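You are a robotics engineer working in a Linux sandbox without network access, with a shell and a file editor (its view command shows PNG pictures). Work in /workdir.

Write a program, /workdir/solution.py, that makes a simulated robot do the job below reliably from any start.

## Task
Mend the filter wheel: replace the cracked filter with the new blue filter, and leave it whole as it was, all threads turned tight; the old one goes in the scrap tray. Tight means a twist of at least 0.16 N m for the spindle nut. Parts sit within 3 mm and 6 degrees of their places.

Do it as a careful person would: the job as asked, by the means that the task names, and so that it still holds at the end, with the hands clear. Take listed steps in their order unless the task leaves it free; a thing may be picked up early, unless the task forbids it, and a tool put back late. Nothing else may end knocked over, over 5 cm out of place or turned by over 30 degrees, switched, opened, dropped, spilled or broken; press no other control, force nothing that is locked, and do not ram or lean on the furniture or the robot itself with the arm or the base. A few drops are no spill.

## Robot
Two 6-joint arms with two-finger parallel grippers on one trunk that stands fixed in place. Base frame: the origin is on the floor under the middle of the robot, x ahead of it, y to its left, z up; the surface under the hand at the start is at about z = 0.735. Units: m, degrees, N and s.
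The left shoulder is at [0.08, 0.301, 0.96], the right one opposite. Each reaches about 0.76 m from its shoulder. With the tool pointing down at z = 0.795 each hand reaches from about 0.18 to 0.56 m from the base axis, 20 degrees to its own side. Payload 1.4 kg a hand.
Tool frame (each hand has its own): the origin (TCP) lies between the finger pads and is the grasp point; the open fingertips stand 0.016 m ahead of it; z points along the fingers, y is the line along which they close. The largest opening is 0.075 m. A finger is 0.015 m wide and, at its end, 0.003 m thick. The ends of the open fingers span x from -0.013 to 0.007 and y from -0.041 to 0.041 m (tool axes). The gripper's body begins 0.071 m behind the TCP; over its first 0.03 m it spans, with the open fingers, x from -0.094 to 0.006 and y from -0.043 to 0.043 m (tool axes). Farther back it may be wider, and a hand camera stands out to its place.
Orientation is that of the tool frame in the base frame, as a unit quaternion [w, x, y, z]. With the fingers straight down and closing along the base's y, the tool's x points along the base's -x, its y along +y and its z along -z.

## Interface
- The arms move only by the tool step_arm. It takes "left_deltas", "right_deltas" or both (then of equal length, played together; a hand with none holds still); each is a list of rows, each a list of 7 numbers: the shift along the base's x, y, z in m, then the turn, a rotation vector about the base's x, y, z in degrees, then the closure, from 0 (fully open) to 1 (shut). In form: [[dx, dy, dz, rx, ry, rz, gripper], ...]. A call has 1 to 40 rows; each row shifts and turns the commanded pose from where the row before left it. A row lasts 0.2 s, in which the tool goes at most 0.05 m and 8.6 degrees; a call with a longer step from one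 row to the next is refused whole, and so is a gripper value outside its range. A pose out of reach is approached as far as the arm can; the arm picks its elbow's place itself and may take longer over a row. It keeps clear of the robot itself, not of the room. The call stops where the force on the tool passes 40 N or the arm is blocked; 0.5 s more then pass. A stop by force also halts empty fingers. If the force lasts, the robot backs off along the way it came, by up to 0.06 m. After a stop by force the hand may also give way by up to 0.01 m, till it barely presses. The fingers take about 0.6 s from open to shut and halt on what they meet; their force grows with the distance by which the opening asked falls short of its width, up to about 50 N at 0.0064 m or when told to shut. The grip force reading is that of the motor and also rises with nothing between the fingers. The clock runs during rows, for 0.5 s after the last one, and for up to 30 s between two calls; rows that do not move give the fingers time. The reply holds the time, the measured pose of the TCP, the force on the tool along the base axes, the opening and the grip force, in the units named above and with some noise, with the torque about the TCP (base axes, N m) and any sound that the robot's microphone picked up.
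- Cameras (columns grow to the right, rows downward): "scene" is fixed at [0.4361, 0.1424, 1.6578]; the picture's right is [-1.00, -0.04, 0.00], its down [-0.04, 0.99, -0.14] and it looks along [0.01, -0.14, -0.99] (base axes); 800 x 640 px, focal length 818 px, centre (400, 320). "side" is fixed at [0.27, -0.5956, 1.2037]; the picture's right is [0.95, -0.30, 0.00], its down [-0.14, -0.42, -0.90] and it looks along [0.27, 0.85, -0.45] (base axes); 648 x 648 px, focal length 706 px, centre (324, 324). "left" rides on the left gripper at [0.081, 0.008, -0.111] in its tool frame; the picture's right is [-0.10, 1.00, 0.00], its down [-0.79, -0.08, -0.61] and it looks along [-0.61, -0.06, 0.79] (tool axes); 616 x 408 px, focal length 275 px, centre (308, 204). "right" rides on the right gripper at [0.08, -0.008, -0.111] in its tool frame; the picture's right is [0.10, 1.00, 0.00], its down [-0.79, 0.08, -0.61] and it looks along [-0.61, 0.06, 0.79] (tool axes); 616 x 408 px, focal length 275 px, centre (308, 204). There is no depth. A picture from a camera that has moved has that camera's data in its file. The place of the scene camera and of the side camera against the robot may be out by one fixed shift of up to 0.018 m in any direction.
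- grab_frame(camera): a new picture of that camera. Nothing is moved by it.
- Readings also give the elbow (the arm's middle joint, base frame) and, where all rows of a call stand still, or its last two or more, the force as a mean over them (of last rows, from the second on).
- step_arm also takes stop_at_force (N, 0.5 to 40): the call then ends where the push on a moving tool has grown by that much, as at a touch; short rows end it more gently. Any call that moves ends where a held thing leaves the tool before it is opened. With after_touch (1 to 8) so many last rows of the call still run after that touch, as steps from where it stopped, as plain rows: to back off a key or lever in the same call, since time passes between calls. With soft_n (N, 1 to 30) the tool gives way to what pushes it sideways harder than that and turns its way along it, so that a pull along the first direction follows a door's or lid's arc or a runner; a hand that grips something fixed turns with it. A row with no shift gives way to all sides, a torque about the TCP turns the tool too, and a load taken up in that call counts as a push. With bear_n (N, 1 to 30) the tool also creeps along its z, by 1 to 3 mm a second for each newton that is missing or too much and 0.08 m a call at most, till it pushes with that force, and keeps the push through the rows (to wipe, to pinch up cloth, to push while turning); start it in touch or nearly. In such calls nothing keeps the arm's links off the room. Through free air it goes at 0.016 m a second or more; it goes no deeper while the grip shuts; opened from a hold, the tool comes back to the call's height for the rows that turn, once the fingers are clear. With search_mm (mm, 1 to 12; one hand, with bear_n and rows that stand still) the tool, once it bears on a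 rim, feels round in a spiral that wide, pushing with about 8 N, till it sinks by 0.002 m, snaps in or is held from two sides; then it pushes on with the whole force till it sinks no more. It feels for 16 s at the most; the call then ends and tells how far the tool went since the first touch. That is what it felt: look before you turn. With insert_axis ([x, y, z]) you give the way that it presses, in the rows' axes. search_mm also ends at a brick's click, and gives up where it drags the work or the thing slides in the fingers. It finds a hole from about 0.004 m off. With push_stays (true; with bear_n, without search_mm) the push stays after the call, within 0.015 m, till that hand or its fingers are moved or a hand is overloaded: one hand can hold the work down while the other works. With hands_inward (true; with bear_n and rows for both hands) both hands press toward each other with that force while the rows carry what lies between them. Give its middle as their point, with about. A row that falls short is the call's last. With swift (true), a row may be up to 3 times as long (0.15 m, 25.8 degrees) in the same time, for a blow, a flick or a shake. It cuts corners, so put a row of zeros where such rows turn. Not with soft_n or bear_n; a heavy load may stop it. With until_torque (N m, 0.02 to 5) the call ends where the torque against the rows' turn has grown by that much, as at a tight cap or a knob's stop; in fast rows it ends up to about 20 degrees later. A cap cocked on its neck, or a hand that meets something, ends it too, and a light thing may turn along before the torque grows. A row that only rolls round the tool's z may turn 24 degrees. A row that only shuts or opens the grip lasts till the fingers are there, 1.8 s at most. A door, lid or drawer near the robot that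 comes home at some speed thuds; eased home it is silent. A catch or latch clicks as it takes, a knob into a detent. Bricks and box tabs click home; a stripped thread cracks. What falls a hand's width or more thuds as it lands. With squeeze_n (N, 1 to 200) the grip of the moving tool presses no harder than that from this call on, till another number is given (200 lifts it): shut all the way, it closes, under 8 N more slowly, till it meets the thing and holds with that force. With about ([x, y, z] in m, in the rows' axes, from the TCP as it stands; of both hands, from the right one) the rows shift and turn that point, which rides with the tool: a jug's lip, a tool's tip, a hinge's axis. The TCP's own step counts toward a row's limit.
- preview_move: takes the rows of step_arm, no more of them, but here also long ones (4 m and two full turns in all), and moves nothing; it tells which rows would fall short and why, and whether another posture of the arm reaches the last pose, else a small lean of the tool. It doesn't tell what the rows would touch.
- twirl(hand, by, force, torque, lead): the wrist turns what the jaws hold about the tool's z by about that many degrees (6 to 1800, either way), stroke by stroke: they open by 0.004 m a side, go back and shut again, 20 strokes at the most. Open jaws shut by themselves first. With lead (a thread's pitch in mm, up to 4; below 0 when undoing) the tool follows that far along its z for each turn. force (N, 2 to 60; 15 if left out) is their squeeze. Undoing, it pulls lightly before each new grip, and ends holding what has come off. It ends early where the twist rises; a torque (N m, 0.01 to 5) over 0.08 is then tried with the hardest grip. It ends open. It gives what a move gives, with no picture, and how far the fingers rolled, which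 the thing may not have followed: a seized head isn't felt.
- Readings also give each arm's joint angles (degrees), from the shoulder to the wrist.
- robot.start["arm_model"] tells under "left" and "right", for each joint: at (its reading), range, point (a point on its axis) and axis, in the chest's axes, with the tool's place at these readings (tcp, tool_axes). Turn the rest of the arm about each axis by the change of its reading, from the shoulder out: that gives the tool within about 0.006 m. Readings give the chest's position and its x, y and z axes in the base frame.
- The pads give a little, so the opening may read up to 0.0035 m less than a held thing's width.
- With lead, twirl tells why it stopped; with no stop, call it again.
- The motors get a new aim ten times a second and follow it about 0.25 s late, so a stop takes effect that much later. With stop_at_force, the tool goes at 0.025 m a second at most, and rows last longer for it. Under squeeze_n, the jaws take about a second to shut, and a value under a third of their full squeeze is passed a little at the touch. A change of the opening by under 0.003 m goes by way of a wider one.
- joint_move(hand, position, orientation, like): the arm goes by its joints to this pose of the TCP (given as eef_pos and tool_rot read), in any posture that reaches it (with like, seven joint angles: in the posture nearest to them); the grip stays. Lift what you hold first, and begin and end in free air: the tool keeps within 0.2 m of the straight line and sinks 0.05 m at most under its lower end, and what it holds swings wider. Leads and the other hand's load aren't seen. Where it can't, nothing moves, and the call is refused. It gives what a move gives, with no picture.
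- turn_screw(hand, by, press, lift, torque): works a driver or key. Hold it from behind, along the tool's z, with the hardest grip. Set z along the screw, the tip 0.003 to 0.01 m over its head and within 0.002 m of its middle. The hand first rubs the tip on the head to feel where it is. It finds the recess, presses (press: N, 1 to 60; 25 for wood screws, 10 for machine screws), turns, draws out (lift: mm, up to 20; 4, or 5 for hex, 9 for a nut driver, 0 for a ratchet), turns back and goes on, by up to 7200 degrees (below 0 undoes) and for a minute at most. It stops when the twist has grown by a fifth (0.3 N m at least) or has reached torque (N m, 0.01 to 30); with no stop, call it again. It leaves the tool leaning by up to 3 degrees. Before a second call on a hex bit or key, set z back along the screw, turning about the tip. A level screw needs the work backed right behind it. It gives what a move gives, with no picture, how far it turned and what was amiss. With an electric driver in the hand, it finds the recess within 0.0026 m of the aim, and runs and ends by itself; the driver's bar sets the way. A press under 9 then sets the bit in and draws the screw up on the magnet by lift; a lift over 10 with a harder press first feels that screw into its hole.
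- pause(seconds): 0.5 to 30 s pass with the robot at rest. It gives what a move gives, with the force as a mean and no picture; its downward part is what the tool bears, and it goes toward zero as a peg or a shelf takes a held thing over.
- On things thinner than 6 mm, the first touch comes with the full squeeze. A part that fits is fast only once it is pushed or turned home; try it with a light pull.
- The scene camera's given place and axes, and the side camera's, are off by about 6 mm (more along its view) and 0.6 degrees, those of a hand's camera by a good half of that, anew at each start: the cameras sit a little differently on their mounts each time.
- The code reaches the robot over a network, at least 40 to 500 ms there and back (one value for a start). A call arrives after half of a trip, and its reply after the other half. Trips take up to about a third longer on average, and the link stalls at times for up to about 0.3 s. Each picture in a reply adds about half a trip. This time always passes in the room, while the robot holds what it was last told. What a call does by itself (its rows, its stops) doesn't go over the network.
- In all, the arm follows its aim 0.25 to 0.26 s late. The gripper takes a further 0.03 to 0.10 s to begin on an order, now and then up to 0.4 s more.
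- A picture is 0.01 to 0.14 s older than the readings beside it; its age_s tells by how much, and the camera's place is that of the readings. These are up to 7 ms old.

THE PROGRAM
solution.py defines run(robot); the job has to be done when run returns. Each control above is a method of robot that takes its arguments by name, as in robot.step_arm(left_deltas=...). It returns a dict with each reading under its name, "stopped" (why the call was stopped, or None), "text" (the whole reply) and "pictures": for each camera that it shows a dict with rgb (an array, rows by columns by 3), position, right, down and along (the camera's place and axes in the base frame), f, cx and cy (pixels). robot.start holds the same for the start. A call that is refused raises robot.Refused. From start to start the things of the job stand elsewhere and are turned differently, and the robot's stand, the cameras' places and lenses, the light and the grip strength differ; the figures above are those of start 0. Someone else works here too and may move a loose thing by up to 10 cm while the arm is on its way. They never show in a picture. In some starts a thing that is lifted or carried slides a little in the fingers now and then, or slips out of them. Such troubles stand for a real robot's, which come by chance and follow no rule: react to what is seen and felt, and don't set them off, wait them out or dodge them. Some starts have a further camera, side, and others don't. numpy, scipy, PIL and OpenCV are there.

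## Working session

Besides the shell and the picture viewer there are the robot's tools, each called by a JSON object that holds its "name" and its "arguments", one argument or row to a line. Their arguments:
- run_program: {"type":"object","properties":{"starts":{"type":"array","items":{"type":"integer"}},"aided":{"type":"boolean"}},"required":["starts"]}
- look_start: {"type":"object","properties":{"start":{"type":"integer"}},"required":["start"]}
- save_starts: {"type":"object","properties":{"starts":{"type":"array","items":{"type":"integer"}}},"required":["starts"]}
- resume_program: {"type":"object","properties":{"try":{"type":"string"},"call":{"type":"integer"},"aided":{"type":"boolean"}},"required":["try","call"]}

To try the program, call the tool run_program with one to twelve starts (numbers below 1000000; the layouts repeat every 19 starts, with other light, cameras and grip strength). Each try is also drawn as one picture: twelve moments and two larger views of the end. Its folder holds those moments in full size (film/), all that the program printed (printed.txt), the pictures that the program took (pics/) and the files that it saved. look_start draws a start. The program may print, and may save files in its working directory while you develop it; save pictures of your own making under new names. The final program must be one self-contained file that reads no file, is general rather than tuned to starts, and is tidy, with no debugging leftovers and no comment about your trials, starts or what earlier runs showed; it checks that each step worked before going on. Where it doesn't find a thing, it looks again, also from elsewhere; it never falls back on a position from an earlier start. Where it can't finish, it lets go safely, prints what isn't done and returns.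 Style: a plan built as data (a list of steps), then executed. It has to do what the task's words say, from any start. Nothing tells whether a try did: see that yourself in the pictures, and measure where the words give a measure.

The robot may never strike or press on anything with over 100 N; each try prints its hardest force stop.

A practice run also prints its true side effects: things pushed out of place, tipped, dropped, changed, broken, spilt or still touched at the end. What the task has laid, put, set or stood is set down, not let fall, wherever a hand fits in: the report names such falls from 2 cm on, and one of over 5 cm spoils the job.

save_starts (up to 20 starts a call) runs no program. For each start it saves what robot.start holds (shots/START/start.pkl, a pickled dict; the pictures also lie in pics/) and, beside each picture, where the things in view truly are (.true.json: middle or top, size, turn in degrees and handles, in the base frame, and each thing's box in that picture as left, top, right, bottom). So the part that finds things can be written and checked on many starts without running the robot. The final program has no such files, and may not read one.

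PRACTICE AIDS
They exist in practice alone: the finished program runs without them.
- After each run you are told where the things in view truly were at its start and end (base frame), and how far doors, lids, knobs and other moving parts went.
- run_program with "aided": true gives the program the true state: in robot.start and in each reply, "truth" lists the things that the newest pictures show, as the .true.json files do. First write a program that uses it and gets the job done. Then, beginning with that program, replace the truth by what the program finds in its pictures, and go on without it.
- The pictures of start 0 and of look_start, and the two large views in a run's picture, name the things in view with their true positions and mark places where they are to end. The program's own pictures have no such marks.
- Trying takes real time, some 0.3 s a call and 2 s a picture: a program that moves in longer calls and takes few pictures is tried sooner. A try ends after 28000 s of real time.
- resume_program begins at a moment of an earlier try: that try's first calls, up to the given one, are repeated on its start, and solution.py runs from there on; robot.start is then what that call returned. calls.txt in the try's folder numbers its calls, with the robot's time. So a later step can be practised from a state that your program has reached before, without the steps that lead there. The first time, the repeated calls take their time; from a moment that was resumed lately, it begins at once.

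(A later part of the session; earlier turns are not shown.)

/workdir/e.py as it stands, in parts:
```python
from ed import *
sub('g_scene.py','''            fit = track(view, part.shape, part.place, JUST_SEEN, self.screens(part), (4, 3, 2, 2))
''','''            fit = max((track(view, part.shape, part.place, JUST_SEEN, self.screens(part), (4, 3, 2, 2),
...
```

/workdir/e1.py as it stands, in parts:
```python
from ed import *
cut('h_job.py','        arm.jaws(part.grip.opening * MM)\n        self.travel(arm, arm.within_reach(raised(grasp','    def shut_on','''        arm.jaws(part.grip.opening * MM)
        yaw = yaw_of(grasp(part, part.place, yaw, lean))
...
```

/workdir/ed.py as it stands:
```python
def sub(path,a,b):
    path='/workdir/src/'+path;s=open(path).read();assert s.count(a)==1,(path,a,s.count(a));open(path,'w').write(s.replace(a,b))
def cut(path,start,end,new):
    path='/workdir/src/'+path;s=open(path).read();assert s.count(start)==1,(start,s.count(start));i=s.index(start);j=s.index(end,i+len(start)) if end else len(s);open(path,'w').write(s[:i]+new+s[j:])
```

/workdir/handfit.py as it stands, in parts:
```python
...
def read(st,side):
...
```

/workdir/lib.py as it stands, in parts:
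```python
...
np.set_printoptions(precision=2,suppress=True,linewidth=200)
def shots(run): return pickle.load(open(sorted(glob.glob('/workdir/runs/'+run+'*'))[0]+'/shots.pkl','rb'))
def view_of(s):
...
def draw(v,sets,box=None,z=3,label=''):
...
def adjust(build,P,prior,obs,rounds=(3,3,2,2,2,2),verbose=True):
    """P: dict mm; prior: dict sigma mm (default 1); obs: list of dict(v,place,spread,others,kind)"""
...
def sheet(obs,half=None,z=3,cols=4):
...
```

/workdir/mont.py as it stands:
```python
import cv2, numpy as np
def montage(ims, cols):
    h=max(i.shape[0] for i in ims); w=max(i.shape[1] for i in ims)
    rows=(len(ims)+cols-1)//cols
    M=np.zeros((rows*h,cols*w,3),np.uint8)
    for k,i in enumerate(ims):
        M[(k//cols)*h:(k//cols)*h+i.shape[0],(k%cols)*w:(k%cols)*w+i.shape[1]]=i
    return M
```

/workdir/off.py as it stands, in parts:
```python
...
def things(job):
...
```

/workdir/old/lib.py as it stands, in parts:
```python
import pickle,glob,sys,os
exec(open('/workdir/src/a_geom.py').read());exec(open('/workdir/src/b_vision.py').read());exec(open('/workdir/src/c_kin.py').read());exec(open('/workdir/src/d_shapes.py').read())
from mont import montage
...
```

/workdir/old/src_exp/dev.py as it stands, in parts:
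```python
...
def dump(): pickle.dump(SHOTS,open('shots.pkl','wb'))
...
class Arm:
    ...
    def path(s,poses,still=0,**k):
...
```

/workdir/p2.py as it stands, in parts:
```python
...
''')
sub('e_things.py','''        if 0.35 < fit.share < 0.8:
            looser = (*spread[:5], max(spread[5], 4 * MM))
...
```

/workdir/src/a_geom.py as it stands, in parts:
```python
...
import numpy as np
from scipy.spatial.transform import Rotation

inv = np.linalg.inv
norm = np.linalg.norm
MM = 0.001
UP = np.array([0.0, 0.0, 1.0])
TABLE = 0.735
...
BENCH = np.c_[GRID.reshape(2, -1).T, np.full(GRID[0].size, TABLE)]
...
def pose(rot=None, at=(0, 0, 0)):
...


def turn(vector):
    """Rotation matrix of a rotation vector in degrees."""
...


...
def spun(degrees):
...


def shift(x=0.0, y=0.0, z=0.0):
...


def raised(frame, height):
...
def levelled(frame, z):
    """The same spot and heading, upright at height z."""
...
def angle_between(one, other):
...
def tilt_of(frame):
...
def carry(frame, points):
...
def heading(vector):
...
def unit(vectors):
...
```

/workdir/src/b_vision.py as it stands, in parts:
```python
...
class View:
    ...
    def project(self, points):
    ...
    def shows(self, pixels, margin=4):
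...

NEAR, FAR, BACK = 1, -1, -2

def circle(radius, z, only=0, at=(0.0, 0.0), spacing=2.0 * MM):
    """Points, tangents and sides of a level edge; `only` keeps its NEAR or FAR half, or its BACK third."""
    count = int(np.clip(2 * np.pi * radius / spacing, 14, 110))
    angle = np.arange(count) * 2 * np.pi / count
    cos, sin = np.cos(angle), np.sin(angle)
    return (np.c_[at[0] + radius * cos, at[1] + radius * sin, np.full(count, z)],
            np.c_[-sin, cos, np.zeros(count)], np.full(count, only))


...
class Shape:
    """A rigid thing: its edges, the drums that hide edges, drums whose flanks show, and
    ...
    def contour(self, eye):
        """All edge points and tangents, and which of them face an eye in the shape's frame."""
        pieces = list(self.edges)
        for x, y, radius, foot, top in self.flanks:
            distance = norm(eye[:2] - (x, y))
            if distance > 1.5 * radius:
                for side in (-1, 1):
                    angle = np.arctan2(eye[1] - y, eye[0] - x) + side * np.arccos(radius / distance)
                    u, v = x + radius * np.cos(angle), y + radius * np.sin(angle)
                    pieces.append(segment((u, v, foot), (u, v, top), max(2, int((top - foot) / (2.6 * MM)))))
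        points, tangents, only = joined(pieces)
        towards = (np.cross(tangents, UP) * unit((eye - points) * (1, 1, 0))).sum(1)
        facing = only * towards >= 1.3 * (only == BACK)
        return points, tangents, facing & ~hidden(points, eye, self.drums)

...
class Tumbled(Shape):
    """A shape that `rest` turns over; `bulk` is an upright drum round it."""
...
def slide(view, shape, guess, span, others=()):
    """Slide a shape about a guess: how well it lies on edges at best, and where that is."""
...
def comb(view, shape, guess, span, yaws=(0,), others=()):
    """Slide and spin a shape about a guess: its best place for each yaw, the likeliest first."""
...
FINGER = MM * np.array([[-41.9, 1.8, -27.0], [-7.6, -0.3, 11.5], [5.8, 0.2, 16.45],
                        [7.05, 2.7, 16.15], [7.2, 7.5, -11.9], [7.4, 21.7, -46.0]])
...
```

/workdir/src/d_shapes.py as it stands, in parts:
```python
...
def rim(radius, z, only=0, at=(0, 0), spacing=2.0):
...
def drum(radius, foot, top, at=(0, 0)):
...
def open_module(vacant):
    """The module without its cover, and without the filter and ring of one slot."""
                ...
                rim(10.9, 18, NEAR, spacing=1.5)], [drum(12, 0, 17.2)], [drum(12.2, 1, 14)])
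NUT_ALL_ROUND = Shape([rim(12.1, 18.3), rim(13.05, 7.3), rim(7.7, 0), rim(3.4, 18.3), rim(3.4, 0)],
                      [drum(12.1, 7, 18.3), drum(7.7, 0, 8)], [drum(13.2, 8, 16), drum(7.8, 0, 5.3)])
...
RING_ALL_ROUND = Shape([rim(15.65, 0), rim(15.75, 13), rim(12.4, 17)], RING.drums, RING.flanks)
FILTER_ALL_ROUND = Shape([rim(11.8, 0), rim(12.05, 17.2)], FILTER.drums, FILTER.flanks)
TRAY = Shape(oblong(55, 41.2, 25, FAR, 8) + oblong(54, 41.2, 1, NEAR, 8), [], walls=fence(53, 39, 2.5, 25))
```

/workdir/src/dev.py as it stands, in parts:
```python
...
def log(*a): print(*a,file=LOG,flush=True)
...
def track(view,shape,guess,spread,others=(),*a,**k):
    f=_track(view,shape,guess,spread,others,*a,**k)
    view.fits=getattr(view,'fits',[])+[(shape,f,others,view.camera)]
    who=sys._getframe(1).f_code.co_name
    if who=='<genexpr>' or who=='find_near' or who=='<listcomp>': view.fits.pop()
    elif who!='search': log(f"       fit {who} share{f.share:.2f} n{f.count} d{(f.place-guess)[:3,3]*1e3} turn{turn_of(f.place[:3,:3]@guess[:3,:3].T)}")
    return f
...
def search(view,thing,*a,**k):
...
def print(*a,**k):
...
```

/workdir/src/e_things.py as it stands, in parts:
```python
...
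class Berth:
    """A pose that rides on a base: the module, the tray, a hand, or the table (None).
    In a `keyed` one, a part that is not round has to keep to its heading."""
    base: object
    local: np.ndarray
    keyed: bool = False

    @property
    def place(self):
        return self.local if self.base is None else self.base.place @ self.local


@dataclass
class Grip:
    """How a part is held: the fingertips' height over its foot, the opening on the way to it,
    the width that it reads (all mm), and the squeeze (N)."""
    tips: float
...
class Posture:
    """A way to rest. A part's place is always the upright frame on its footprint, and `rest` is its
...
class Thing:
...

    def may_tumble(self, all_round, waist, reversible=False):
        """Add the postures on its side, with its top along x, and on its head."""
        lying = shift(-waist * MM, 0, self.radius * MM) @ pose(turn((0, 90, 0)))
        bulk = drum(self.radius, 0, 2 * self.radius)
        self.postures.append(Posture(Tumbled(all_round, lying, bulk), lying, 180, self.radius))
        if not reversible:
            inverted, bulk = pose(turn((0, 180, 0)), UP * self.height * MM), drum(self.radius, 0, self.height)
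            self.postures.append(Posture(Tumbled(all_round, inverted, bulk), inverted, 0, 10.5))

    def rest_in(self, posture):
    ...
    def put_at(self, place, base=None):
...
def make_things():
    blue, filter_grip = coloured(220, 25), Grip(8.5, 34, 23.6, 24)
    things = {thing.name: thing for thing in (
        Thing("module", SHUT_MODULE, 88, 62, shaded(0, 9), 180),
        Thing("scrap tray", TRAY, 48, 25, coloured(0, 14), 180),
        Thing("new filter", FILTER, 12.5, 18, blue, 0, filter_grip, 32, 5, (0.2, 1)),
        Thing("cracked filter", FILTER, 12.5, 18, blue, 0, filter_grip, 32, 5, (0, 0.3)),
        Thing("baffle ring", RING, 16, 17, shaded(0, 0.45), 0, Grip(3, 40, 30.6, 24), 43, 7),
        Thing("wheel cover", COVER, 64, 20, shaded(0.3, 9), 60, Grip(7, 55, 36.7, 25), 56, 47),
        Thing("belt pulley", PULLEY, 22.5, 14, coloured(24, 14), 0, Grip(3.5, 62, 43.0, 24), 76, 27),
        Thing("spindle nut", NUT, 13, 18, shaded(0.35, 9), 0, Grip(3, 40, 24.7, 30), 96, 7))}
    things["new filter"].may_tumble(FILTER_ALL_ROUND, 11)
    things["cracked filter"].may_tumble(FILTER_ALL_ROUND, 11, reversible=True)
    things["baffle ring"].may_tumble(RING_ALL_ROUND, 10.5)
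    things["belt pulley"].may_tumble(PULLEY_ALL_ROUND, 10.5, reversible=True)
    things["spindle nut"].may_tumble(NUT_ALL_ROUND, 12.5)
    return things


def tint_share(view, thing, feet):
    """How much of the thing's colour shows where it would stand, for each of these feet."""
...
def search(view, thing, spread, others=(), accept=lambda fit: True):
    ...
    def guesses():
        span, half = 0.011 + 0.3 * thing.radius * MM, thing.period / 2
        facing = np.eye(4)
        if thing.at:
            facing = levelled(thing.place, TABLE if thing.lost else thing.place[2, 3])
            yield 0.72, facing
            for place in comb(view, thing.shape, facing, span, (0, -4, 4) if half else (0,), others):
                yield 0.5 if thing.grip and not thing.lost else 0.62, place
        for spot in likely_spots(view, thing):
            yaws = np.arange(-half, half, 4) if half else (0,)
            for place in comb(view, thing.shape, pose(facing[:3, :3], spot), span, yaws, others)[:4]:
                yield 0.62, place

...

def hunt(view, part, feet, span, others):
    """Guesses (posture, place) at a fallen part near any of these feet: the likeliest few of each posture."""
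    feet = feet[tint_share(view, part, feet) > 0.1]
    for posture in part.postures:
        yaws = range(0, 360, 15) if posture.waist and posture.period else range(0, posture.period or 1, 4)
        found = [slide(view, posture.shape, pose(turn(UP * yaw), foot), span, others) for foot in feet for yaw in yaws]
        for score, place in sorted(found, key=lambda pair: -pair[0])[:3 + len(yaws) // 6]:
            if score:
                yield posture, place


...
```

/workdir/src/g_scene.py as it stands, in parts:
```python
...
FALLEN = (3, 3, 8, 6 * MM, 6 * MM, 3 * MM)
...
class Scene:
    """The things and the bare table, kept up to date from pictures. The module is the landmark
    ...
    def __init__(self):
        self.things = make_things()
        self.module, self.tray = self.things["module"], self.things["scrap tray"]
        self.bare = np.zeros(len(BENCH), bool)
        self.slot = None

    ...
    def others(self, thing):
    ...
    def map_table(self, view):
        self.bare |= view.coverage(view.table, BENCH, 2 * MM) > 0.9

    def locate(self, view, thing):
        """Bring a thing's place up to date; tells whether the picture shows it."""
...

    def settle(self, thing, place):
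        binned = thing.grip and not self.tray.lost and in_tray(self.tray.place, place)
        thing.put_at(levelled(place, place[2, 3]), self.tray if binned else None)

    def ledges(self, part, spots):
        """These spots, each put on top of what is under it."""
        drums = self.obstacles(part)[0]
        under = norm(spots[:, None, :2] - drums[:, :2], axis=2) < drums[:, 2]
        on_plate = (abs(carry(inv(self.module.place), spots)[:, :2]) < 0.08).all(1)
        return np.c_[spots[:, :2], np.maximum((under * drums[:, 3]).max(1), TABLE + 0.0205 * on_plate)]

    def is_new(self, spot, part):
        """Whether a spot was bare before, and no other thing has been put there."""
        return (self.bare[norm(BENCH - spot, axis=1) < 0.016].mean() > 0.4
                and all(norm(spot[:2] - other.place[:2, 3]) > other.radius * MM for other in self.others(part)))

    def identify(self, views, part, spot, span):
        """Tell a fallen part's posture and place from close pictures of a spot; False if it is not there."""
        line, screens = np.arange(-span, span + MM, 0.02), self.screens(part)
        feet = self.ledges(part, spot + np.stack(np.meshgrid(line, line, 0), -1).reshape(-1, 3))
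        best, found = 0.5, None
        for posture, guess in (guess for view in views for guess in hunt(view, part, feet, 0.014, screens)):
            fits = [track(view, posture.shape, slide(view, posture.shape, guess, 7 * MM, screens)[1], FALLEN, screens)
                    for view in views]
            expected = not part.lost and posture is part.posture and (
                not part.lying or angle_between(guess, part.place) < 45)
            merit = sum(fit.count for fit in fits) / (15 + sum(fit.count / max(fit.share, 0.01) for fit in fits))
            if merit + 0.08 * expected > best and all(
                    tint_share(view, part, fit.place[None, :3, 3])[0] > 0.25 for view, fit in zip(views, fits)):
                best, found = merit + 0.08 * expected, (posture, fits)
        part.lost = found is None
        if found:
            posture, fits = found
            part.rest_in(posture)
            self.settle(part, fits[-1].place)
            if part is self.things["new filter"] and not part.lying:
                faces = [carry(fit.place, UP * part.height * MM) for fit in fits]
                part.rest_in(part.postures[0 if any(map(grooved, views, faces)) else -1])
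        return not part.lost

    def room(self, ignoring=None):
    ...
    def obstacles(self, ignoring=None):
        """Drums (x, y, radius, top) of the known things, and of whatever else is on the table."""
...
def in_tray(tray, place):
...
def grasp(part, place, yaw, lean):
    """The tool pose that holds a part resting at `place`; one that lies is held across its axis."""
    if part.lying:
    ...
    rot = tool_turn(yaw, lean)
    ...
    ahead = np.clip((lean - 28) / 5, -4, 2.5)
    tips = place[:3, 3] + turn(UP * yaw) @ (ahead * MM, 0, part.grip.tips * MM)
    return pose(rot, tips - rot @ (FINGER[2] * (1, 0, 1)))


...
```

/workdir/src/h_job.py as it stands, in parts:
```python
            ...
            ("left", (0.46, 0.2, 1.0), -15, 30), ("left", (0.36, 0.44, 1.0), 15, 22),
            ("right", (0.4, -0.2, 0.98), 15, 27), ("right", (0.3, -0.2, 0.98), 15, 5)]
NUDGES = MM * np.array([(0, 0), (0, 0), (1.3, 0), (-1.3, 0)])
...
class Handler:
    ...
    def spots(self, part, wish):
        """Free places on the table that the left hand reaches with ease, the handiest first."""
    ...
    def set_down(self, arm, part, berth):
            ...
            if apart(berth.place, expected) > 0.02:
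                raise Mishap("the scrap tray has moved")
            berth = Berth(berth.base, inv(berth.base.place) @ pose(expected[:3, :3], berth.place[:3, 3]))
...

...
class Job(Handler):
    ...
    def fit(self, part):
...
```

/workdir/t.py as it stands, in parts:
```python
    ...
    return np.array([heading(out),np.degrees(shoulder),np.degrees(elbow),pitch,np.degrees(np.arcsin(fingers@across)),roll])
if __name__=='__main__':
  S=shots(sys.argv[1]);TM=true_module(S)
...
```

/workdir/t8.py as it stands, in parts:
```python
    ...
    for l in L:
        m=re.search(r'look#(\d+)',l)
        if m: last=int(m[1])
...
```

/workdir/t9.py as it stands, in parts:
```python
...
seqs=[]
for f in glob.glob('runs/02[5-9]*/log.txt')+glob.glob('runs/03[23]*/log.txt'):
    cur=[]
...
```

```bash
cd /workdir && python3 - <<'E'
from ed import *
sub('dev.py',"if who=='<genexpr>' or who=='find_near' or who=='<listcomp>': view.fits.pop()","if who in('<genexpr>','find_near','<listcomp>','identify') or DEV.get('quiet'): view.fits.pop()")
E
cat > t10.py <<'E'
from lib import *
import re
# collect identify cases: (run, shot idx pair, part, spot, result, truth)
C=[]
for d in sorted(glob.glob('runs/0[23]*')):
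    if not os.path.exists(d+'/log.txt'): continue
    L=open(d+'/log.txt').read().split('\n');looks=[];S=None
    for l in L:
        m=re.search(r'look#(\d+)',l)
        if m: looks.append(int(m[1]))
        m=re.search(r'^\s+identify (.*?) at\[(.*?)\] span(.*?): (\w+) (False|\[.*\])',l)
        if m:
            S=S or pickle.load(open(d+'/shots.pkl','rb'))
            if looks[-1]>=len(S): continue
            a,b=S[looks[-2]],S[looks[-1]];spot=np.array(m[2].split(),float)*MM
            T=[t for t in b['truth'] if m[1].split()[-1] in t['name'] and 'module' not in t['name'] and norm(np.array(t['centre'][:2])-spot[:2])<float(m[3])*1.42+.025]
            C.append(dict(run=d[5:],idx=looks[-2:],name=m[1],spot=spot,span=float(m[3]),res=m[4],d=m[5],truth=T,shots=(a,b)))
pickle.dump(C,open('idcases.pkl','wb'))
print(len(C))
for i,c in enumerate(C):
    if c['res']!='False' or c['truth']: print(i,c['run'],c['idx'][1],c['name'][:9],c['res'],'z',c['d'].strip('[]').split()[-1],[(round((t['centre'][2]-TABLE)*1e3),t['tilt']) for t in c['truth']][:3])
E
python3 t10.py
```

```text
115
0 029_start98 22 new filte 1 z -1.6 [(13, 90)]
1 029_start98 31 new filte 0 z -0.91 [(9, 180)]
2 033_start0 86 spindle n 1 z -3.32 [(13, 90)]
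3 033_start15 79 spindle n 1 z -2.01 [(13, 90)]
4 033_start18 87 spindle n 1 z -3.39 [(13, 90)]
5 033_start3 84 spindle n 1 z -1.48 [(13, 90)]
6 033_start5 112 wheel cov 0 z 1.15 [(10, 0)]
7 033_start7 86 spindle n 1 z -2.39 [(13, 90)]
8 034_start0 54 belt pull 0 z -1.61 [(7, 0)]
9 034_start0 122 baffle ri False z False [(51, 0)]
11 034_start0 126 baffle ri 0 z -8.24 [(51, 0), (51, 0), (51, 0)]
12 034_start0 132 baffle ri False z False [(51, 0)]
14 034_start0 136 baffle ri False z False [(51, 0), (51, 0), (51, 0)]
15 034_start0 138 baffle ri 2 z -8.5 [(51, 0), (51, 0), (51, 0)]
16 034_start0 144 baffle ri False z False [(51, 0)]
18 034_start0 148 baffle ri False z False [(51, 0), (51, 0), (51, 0)]
19 034_start0 150 baffle ri False z False [(51, 0), (51, 0), (51, 0)]
20 034_start0 152 baffle ri False z False [(51, 0), (51, 0), (51, 0)]
21 034_start0 154 baffle ri False z False [(51, 0), (51, 0), (51, 0)]
24 034_start0 170 baffle ri False z False [(51, 0), (51, 0), (51, 0)]
25 034_start0 172 baffle ri False z False [(51, 0), (51, 0), (51, 0)]
26 034_start0 174 baffle ri False z False [(51, 0), (51, 0), (51, 0)]
27 034_start0 176 baffle ri False z False [(51, 0), (51, 0), (51, 0)]
31 034_start1 52 spindle n 0 z -1.96 [(9, 0)]
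32 034_start1 61 belt pull 0 z -1.84 [(7, 0)]
33 034_start1 109 new filte 0 z -0.7 [(9, 0)]
34 034_start10 61 wheel cov False z False [(26, 15)]
35 034_start10 64 wheel cov False z False [(26, 15)]
38 034_start10 70 wheel cov 0 z -8.34 []
42 034_start2 56 spindle n 2 z 1. [(9, 180)]
43 034_start2 67 spindle n 2 z -0.47 []
44 034_start2 76 spindle n 1 z -9.68 [(13, 90)]
47 034_start2 94 spindle n 1 z -10.34 [(13, 90)]
48 034_start2 104 spindle n 1 z -6.49 [(13, 90)]
49 034_start24 63 belt pull 0 z -1.18 [(7, 0)]
50 034_start24 92 cracked f 0 z 1.59 []
51 034_start24 217 spindle n 2 z -0.23 [(9, 180)]
52 034_start24 226 spindle n 1 z -13.23 [(13, 90)]
53 034_start24 237 spindle n 1 z -4.54 [(13, 90)]
54 034_start24 247 spindle n 0 z -1.55 [(9, 0)]
55 034_start3 51 belt pull False z False [(67, 0)]
57 034_start3 55 belt pull 0 z 19.65 [(67, 0)]
58 034_start3 92 cracked f False z False [(41, 0), (41, 0), (41, 0)]
59 034_start3 94 cracked f False z False [(41, 0), (41, 0), (41, 0)]
60 034_start3 96 cracked f False z False [(41, 0), (41, 0), (41, 0)]
61 034_start3 98 cracked f False z False [(41, 0), (41, 0), (41, 0)]
64 034_start3 106 cracked f 0 z -9.54 []
65 034_start3 216 spindle n 0 z -2.13 [(9, 0)]
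67 034_start4 55 spindle n False z False [(31, 180)]
68 034_start4 57 spindle n 2 z -18.56 [(31, 180)]
69 034_start4 77 spindle n 2 z -0.17 [(9, 180)]
70 034_start4 86 spindle n 1 z -6.96 [(13, 90)]
71 034_start4 111 spindle n 0 z -0.35 [(9, 0)]
72 034_start4 166 new filte 2 z 1.2 [(9, 180)]
73 034_start4 178 new filte 2 z 0.18 [(9, 180)]
74 034_start6 63 spindle n 0 z -2.17 [(9, 0)]
75 034_start6 184 belt pull 0 z -2.03 [(7, 0)]
76 034_start6 213 spindle n 0 z -2.97 [(9, 0)]
77 034_start62 61 belt pull 0 z -0.69 [(7, 0)]
78 034_start62 110 wheel cov 0 z 0.15 [(24, 13)]
79 034_start7 68 baffle ri 2 z -2.12 [(8, 180)]
80 034_start7 77 baffle ri 1 z -2.66 [(15, 90)]
81 034_start7 89 baffle ri 2 z -5.77 [(8, 0)]
82 034_start8 79 cracked f False z False [(41, 0), (41, 0), (41, 0)]
83 034_start8 81 cracked f False z False [(41, 0), (41, 0), (41, 0)]
84 034_start8 83 cracked f False z False [(41, 0), (41, 0), (41, 0)]
85 034_start8 85 cracked f False z False [(41, 0), (41, 0), (41, 0)]
88 034_start8 104 cracked f False z False [(41, 0), (41, 0), (41, 0)]
89 034_start8 106 cracked f False z False [(41, 0), (41, 0), (41, 0)]
90 034_start8 108 cracked f False z False [(41, 0), (41, 0), (41, 0)]
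91 034_start8 110 cracked f False z False [(41, 0), (41, 0), (41, 0)]
94 034_start8 126 cracked f False z False [(41, 0), (41, 0), (41, 0)]
95 034_start8 128 cracked f False z False [(41, 0), (41, 0), (41, 0)]
96 034_start8 130 cracked f False z False [(41, 0), (41, 0), (41, 0)]
97 034_start8 132 cracked f False z False [(41, 0), (41, 0), (41, 0)]
100 034_start8 148 cracked f False z False [(41, 0), (41, 0), (41, 0)]
101 034_start8 150 cracked f False z False [(41, 0), (41, 0), (41, 0)]
102 034_start8 152 cracked f False z False [(41, 0), (41, 0), (41, 0)]
103 034_start8 154 cracked f False z False [(41, 0), (41, 0), (41, 0)]
105 034_start8 160 cracked f 1 z 1.09 []
106 034_start9 41 spindle n 0 z -15.74 [(31, 0)]
107 034_start9 68 wheel cov 0 z 1.2 [(10, 0)]
109 034_start9 89 cracked f False z False [(41, 0), (41, 0), (41, 0)]
110 034_start9 91 cracked f False z False [(41, 0), (41, 0), (41, 0)]
111 034_start9 93 cracked f False z False [(41, 0), (41, 0), (41, 0)]
112 034_start9 95 cracked f False z False [(41, 0), (41, 0), (41, 0)]
114 034_start9 100 cracked f 0 z -0. []
```

```bash
cd /workdir && cat > t11.py <<'E'
from lib import *
C=pickle.load(open('idcases.pkl','rb'))
ims=[]
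for i in map(int,sys.argv[1].split(',')):
    c=C[i]
    for s in c['shots']:
        v=view_of(s);T=c['truth']
        p=c['spot']+(np.array(c['d'].strip('[]').split(),float)*MM if c['res']!='False' else 0)+UP*.012
        u=v.project(p);ims.append(draw(v,[],(u[0]-36,u[1]-36,u[0]+36,u[1]+36),4.2,f"{i}"))
cv2.imwrite('v/a.png',montage(ims,4))
E
python3 t11.py 44,70,52,42,79,81
```

```text
(no output)
```

View /workdir/v/a.png

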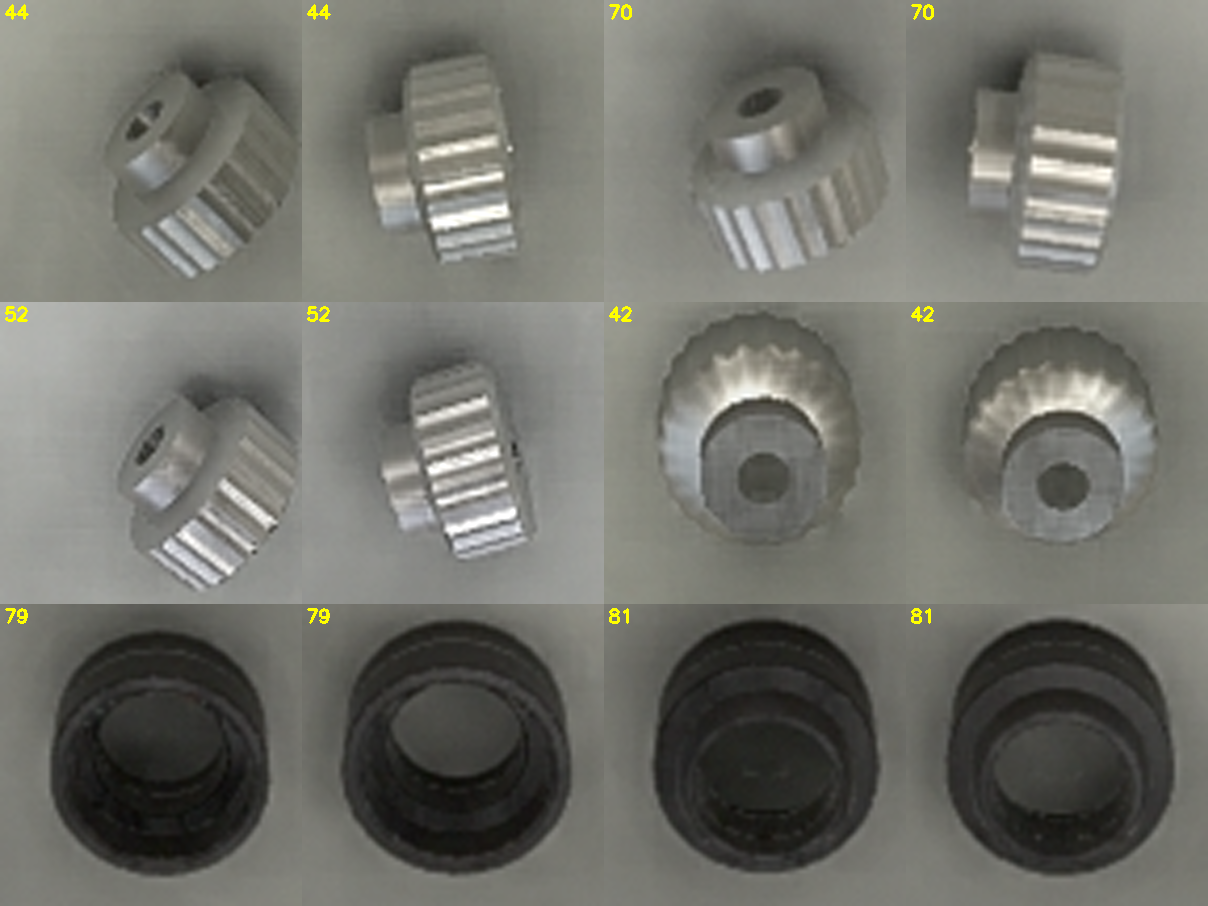

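```bash
cd /workdir && cat > t12.py <<'E'
from lib import *
C=pickle.load(open('idcases.pkl','rb'))
TH=make_things();part=TH['spindle nut']
def build(P,kind):
    P={k:v/MM for k,v in P.items()}
    sh=Shape([rim(P['r1'],P['z1']),rim(P['r2'],P['z2']),rim(P['r3'],0),rim(P['r4'],P['z1']),rim(P['r4'],0)],
      [drum(12.1,7,17.5),drum(7.3,0,8)],[drum(P['rf'],8,16),drum(P['rs'],0,5.3)])
    return Tumbled(sh,part.postures[kind].rest,drum(1,0,1))
obs=[]
for i in (2,3,4,5,7,44,47,48,52,53,70,42,51,69):
    c=C[i];k=int(c['res']);p=c['spot']+np.array(c['d'].strip('[]').split(),float)*MM
    for s in c['shots']:
        v=view_of(s);sh=part.postures[k].shape
        f=(p[0],p[1],TABLE-.001)
        cand=sorted([slide(v,sh,pose(turn(UP*y),f),.012) for y in (range(0,360,10) if k==1 else (0,))],key=lambda a:-a[0])[:4]
        best=max((track(v,sh,g,(1,1,8,.006,.006,.0002)) for _,g in cand),key=lambda f:f.share)
        obs.append(dict(v=v,place=levelled(best.place,TABLE-.001),spread=(.5,.5,8,.006,.006,.0004),kind=k))
P=adjust(build,dict(r1=12.1,z1=18.3,r2=13.05,z2=7.3,r3=7.7,r4=3.4,rf=13.2,rs=7.8),{},obs,rounds=(4,4,3,3,2,2,2))
sheet(obs[10:],38,3.2,5)
E
python3 t12.py
```

```text
r1=12.68(0.03) z1=17.60(0.03) r2=13.03(0.02) z2=7.05(0.02) r3=8.10(0.02) r4=3.29(0.02) rf=12.97(0.03) rs=8.02(0.03)
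shares [0.46 0.68 0.43 0.63 0.37 0.7  0.84 0.74 0.39 0.58 0.79 0.41 0.6  0.45 0.59 0.63 0.75 0.42 0.61 0.5  0.7  0.59 0.63 0.65 0.79 0.66 0.7  0.71]
```

View /workdir/v/a.png

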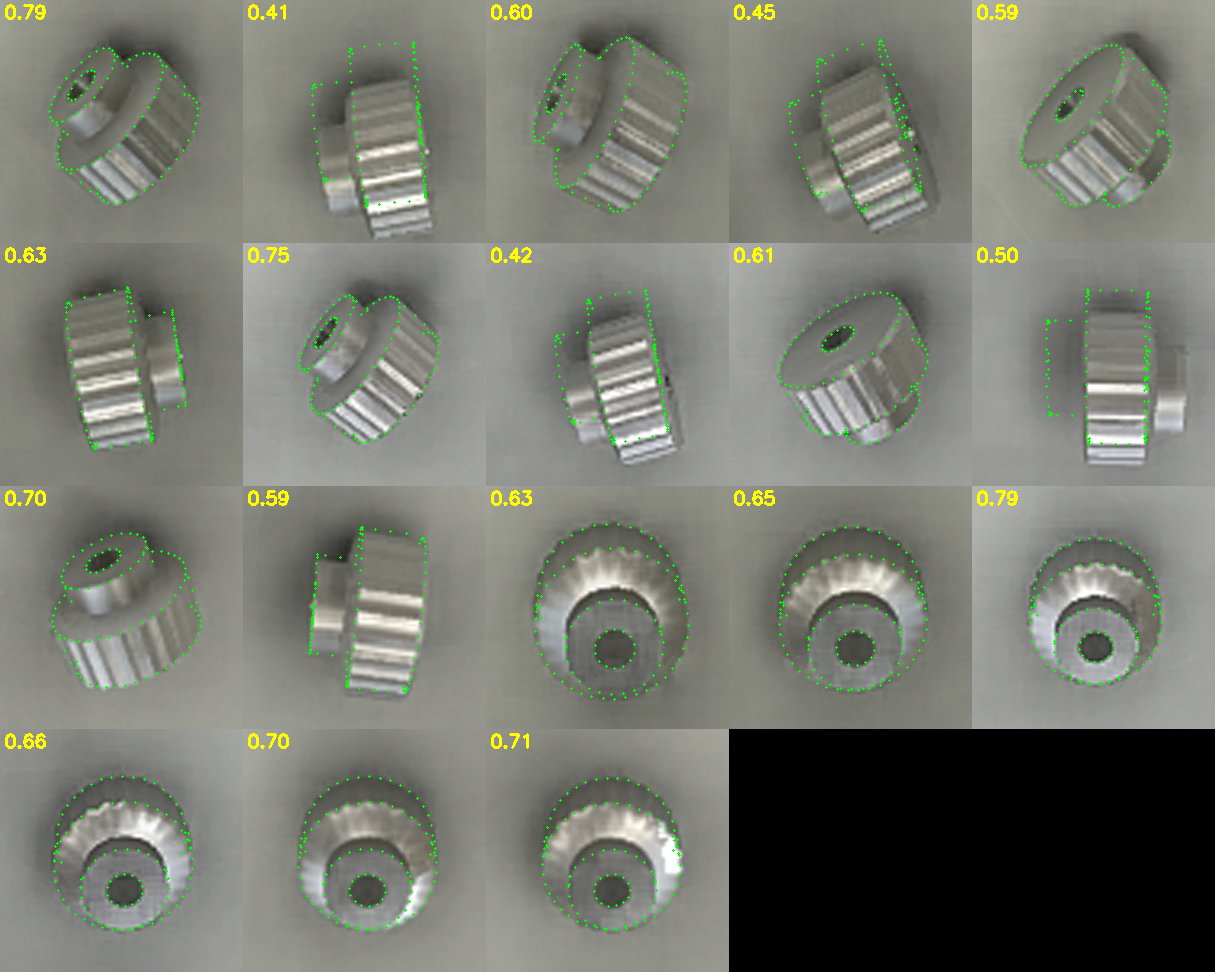

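```bash
cd /workdir && cat > t13.py <<'E'
from lib import *
C=pickle.load(open('idcases.pkl','rb'))
def build(P,kind):
    P={k:v/MM for k,v in P.items()}
    return Shape([rim(P['r1'],17,FAR),rim(P['r2'],P['z2'],NEAR),rim(P['r3'],17,-BACK//2),rim(P['r4'],P['z4'],BACK)],[],[drum(15.75,5,16)])
obs=[]
c=C[79];p=c['spot']+np.array(c['d'].strip('[]').split(),float)*MM
S=shots('034_start7')
for s in list(c['shots'])+[s for s in S[69:75] if s['tag']=='l:close_in']:
    v=view_of(s);pl=s['places']['baffle ring'][0] if s['tag']=='l:close_in' else pose(at=p)
    obs.append(dict(v=v,place=pl,spread=(.5,.5,8,.006,.006,.001)))
P=adjust(build,dict(r1=15.65,r2=15.75,z2=4,r3=13,r4=9.5,z4=1),dict(r1=.01,r2=.01,z2=.3),obs,rounds=(4,4,3,3,2,2,2))
sheet(obs,55,2.6,4)
E
python3 t13.py
```

```text
r1=15.66(0.01) r2=15.75(0.01) z2=4.27(0.18) r3=12.83(0.04) r4=9.85(0.07) z4=0.01(0.30)
shares [0.87 0.86 1.   1.   1.   1.   1.  ]
```

View /workdir/v/a.png

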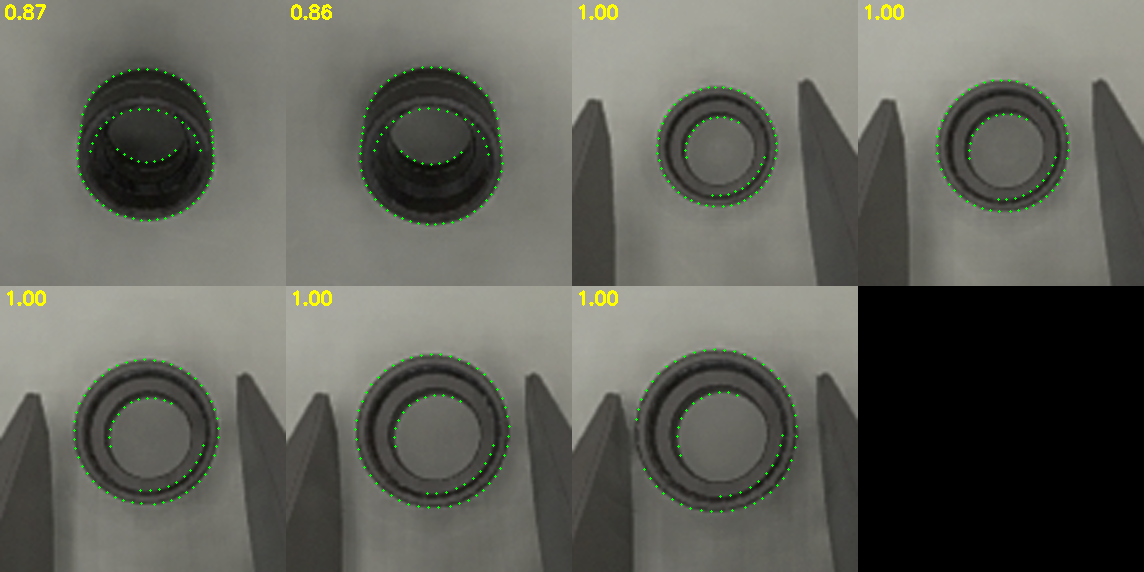

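```bash
cd /workdir && cat > e2.py <<'E'
from ed import *
sub('a_geom.py','from scipy.spatial','from scipy.optimize import linprog\nfrom scipy.spatial')
cut('d_shapes.py','NUT_ALL_ROUND = ','PULLEY_ALL_ROUND','''NUT_ALL_ROUND = Shape([rim(12.7, 17.6), rim(13.05, 7.05), rim(8.05, 0), rim(3.3, 17.6), rim(3.3, 0)],
                      [drum(12.5, 7, 17.6), drum(8, 0, 8)], [drum(13, 8, 16), drum(8, 0, 5.3)])
''')
sub('d_shapes.py','FILTER_ALL_ROUND =','''RING_ON_HEAD = Shape([rim(15.65, 17, FAR), rim(15.75, 4.2, NEAR), rim(12.85, 17, FRONT), rim(9.85, 0, BACK)],
                     [], [drum(15.75, 5, 17)])
FILTER_ALL_ROUND =''')
sub('b_vision.py','NEAR, FAR, BACK = 1, -1, -2','NEAR, FAR, FRONT, BACK = 1, -1, 2, -2')
sub('b_vision.py','''"""Points, tangents and sides of a level edge; `only` keeps its NEAR or FAR half, or its BACK third."""''','''"""Points, tangents and sides of a level edge. `only` keeps its NEAR or FAR half, or its FRONT or BACK third."""''')
sub('b_vision.py','1.3 * (only == BACK)','1.3 * (abs(only) > 1)')
sub('e_things.py','def may_tumble(self, all_round, waist, reversible=False):','def may_tumble(self, all_round, waist, reversible=False, on_head=None):')
sub('e_things.py','Posture(Tumbled(all_round, inverted, bulk), inverted, 0, 10.5)','Posture(on_head or Tumbled(all_round, inverted, bulk), inverted, 0, 10.5)')
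sub('e_things.py','may_tumble(RING_ALL_ROUND, 10.5)','may_tumble(RING_ALL_ROUND, 10.5, on_head=RING_ON_HEAD)')
sub('e_things.py','''    @property
    def place(self):
        return self.at.place
''','''    @property
    def wide(self):
        """Whether it may come to rest leaning on something."""
        return bool(self.grip) and self.radius > 50

    @property
    def place(self):
        return self.at.place
''')
sub('e_things.py','''            facing = levelled(thing.place, TABLE if thing.lost else thing.place[2, 3])
            yield 0.72, facing
            for place in comb(view, thing.shape, facing, span, (0, -4, 4) if half else (0,), others):
                yield 0.5 if thing.grip and not thing.lost else 0.62, place
''','''            facing = levelled(thing.place, TABLE) if thing.lost else thing.place
            yield 0.72, facing
            for height in (0, -8 * MM, 8 * MM) if half else (0,):
                for place in comb(view, thing.shape, raised(facing, height), span, (0, -4, 4) if half else (0,), others):
                    yield 0.5 if thing.grip and not thing.lost else 0.62, place
''')
cut('e_things.py','def hunt(','        for score, place in sorted(found','''def hunt(view, part, perches, span, others):
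    """Guesses (posture, place) at a fallen part near any of these poses: the likeliest few of each posture."""
    perches = perches[tint_share(view, part, perches[:, :3, 3]) > 0.1]
    for posture in part.postures:
        yaws = range(0, 360, 15) if posture.waist and posture.period else range(0, posture.period or 1, 4)
        found = [slide(view, posture.shape, perch @ spun(yaw), span, others) for perch in perches for yaw in yaws]
''')
sub('g_scene.py','''        self.bare = np.zeros(len(BENCH), bool)
''','''        self.bare, self.viewed = np.zeros((2, len(BENCH)), bool)
''')
sub('g_scene.py','''2 * MM) > 0.9
''','''2 * MM) > 0.9
        self.viewed |= view.shows(view.project(BENCH))
''')
cut('g_scene.py','    def settle(self','        part.lost = found is None','''    def settle(self, thing, place):
        binned = thing.grip and not self.tray.lost and in_tray(self.tray.place, place)
        leaning = thing.wide and tilt_of(place) > 5
        thing.put_at(place if leaning else levelled(place, place[2, 3]), self.tray if binned else None)

    def ledges(self, part, spots):
        """The height of what is under each of these spots."""
        drums = self.obstacles(part)[0]
        under = norm(spots[:, None, :2] - drums[:, :2], axis=2) < drums[:, 2]
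        on_plate = (abs(carry(inv(self.module.place), spots)[:, :2]) < 0.08).all(1)
        return np.maximum((under * drums[:, 3]).max(1), TABLE + 0.0205 * on_plate)

    def perch(self, part, spot):
        """The pose in which a part would come to rest over a spot: as low as what is under it allows."""
        if not part.wide:
            return shift(*spot[:2], self.ledges(part, spot[None])[0])
        underside = np.vstack([rim(share * part.radius, 0, spacing=6)[0] for share in (0.4, 0.7, 1)])
        *slope, height = linprog(UP, -(underside + UP), -self.ledges(part, spot + underside), bounds=(None, None)).x
        normal = unit(UP - (*slope, 0))
        return pose(turn(unit(np.cross(UP, normal)) * np.degrees(np.arccos(normal[2]))), (*spot[:2], height))

    def is_new(self, spot, part):
        """Whether nothing was seen on a spot before, and no other thing has been put there."""
        return ((self.bare | ~self.viewed)[norm(BENCH - spot, axis=1) < 0.016].mean() > 0.4
                and all(norm(spot[:2] - other.place[:2, 3]) > other.radius * MM for other in self.others(part)))

    def identify(self, views, part, spot, span):
        """Tell a fallen part's posture and place from close pictures of a spot; False if it is not there."""
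        line, screens = np.arange(-span, span + MM, 0.02), self.screens(part)
        perches = np.array([self.perch(part, spot + (x, y, 0)) for x, y in product(line, line)])
        best, found = 0, None
        for posture, guess in (guess for view in views for guess in hunt(view, part, perches, 0.014, screens)):
            fits = [track(view, posture.shape, slide(view, posture.shape, guess, 7 * MM, screens)[1], FALLEN, screens)
                    for view in views]
            place = max(fits, key=lambda fit: fit.share).place
            merit = sum(fit.count for fit in fits) / (15 + sum(fit.count / max(fit.share, 0.01) for fit in fits))
            bonus = 0.08 * (posture is part.posture and (not part.lying or angle_between(guess, part.place) < 45))
            if (merit > 0.5 - bonus * (not part.lost) and merit + bonus > best
                    and place[2, 3] > self.perch(part, place[:3, 3])[2, 3] - 0.015
                    and all(tint_share(view, part, fit.place[None, :3, 3])[0] > 0.25 for view, fit in zip(views, fits))):
                best, found = merit + bonus, (posture, place, fits)
''')
sub('g_scene.py','''            posture, fits = found
            part.rest_in(posture)
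            self.settle(part, fits[-1].place)
''','''            posture, place, fits = found
            part.rest_in(posture)
            self.settle(part, place)
''')
sub('g_scene.py','''    tips = place[:3, 3] + turn(UP * yaw) @ (ahead * MM, 0, part.grip.tips * MM)
    return pose(rot, tips - rot @ (FINGER[2] * (1, 0, 1)))
''','''    tips = turn(UP * yaw) @ (ahead * MM, 0, part.grip.tips * MM)
    return place @ spun(-heading(place[:3, 0])) @ pose(rot, tips - rot @ (FINGER[2] * (1, 0, 1)))
''')
sub('h_job.py','''("right", (0.3, -0.2, 0.98), 15, 5)]''','''("right", (0.3, -0.2, 0.98), 15, 5),
            ("right", (0.33, -0.4, 0.98), -10, 10)]''')
E
python3 e2.py && cat > t14.py <<'E'
from lib import *
import time
from multiprocessing import Pool
C=pickle.load(open('idcases.pkl','rb'))
def scene_of(s):
    sc=Scene();sc.slot=s['slot'];sc.module.body=open_module(sc.slot)
    for k,(p,base,lost) in s['places'].items():
        t=sc.things[k];t.put_at(p,sc.things.get(base) if base in('module','scrap tray') else None);t.lost=lost or base in('left','right')
    return sc
def one(i):
    c=C[i];sc=scene_of(c['shots'][1]);part=sc.things[c['name']];part.lost=True;part.fallen=True
    views=[view_of(s) for s in c['shots']];t=time.time();ok=sc.identify(views,part,c['spot'],c['span'])
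    r=f"{i} {c['run']} {c['name'][:9]} was {c['res']} now {ok and part.postures.index(part.posture)}"
    if ok: r+=f" z{(part.place[2,3]-TABLE)*1e3:.1f} tilt{tilt_of(part.place):.0f}"
    return r+f" {[(round((t['centre'][2]-TABLE)*1e3),t['tilt']) for t in c['truth']][:1]} {time.time()-t:.0f}s",ok or c['res']!='False'
if __name__=='__main__':
    idx=list(map(int,sys.argv[1].split(','))) if len(sys.argv)>1 else range(len(C))
    with Pool(2) as p:
        for r,show in p.imap(one,idx):
            if show or len(sys.argv)>1: print(r,flush=True)
E
OMP_NUM_THREADS=1 timeout 570 python3 t14.py
```

```text
0 029_start98 new filte was 1 now 1 z-2.8 tilt0 [(13, 90)] 3s
1 029_start98 new filte was 0 now 2 z-0.9 tilt0 [(9, 180)] 3s
2 033_start0 spindle n was 1 now 1 z-1.2 tilt0 [(13, 90)] 4s
3 033_start15 spindle n was 1 now 1 z-5.2 tilt0 [(13, 90)] 4s
4 033_start18 spindle n was 1 now 1 z-3.1 tilt0 [(13, 90)] 4s
5 033_start3 spindle n was 1 now 1 z-0.8 tilt0 [(13, 90)] 4s
6 033_start5 wheel cov was 0 now 0 z1.2 tilt0 [(10, 0)] 6s
7 033_start7 spindle n was 1 now 1 z-2.8 tilt0 [(13, 90)] 5s
8 034_start0 belt pull was 0 now 0 z-1.6 tilt0 [(7, 0)] 6s
11 034_start0 baffle ri was 0 now False [(51, 0)] 15s
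15 034_start0 baffle ri was 2 now False [(51, 0)] 12s
26 034_start0 baffle ri was False now 1 z32.2 tilt0 [(51, 0)] 12s
31 034_start1 spindle n was 0 now 0 z-1.9 tilt0 [(9, 0)] 8s
32 034_start1 belt pull was 0 now 0 z-2.5 tilt0 [(7, 0)] 6s
33 034_start1 new filte was 0 now 0 z-0.6 tilt0 [(9, 0)] 4s
34 034_start10 wheel cov was False now 0 z17.4 tilt15 [(26, 15)] 5s
35 034_start10 wheel cov was False now 0 z17.3 tilt15 [(26, 15)] 6s
38 034_start10 wheel cov was 0 now False [] 15s
42 034_start2 spindle n was 2 now 2 z1.5 tilt0 [(9, 180)] 5s
43 034_start2 spindle n was 2 now 2 z0.3 tilt0 [] 3s
44 034_start2 spindle n was 1 now 1 z-0.2 tilt0 [(13, 90)] 3s
47 034_start2 spindle n was 1 now 1 z-3.2 tilt0 [(13, 90)] 5s
48 034_start2 spindle n was 1 now 1 z-3.6 tilt0 [(13, 90)] 3s
49 034_start24 belt pull was 0 now 0 z-0.9 tilt0 [(7, 0)] 4s
50 034_start24 cracked f was 0 now 0 z1.2 tilt0 [] 2s
51 034_start24 spindle n was 2 now 2 z-2.7 tilt0 [(9, 180)] 5s
52 034_start24 spindle n was 1 now 1 z-2.4 tilt0 [(13, 90)] 3s
53 034_start24 spindle n was 1 now 1 z-1.9 tilt0 [(13, 90)] 3s
54 034_start24 spindle n was 0 now 0 z-2.1 tilt0 [(9, 0)] 3s
57 034_start3 belt pull was 0 now 0 z59.3 tilt0 [(67, 0)] 4s
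64 034_start3 cracked f was 0 now 0 z2.3 tilt0 [] 2s
65 034_start3 spindle n was 0 now 0 z-1.2 tilt0 [(9, 0)] 6s
68 034_start4 spindle n was 2 now 2 z22.8 tilt0 [(31, 180)] 14s
69 034_start4 spindle n was 2 now 0 z-4.1 tilt0 [(9, 180)] 3s
70 034_start4 spindle n was 1 now 1 z-1.1 tilt0 [(13, 90)] 3s
71 034_start4 spindle n was 0 now 0 z0.9 tilt0 [(9, 0)] 3s
72 034_start4 new filte was 2 now 2 z3.0 tilt0 [(9, 180)] 3s
73 034_start4 new filte was 2 now 2 z2.1 tilt0 [(9, 180)] 3s
74 034_start6 spindle n was 0 now 0 z-2.1 tilt0 [(9, 0)] 5s
75 034_start6 belt pull was 0 now 0 z-2.0 tilt0 [(7, 0)] 5s
76 034_start6 spindle n was 0 now 0 z-3.0 tilt0 [(9, 0)] 5s
77 034_start62 belt pull was 0 now 0 z-0.7 tilt0 [(7, 0)] 5s
78 034_start62 wheel cov was 0 now 0 z15.4 tilt13 [(24, 13)] 3s
79 034_start7 baffle ri was 2 now 0 z1.9 tilt0 [(8, 180)] 5s
80 034_start7 baffle ri was 1 now 1 z-2.7 tilt0 [(15, 90)] 3s
81 034_start7 baffle ri was 2 now 0 z-1.8 tilt0 [(8, 0)] 3s
105 034_start8 cracked f was 1 now 1 z8.1 tilt0 [] 2s
106 034_start9 spindle n was 0 now 0 z24.2 tilt0 [(31, 0)] 15s
107 034_start9 wheel cov was 0 now 0 z1.2 tilt0 [(10, 0)] 4s
114 034_start9 cracked f was 0 now 0 z1.8 tilt0 [] 2s
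```

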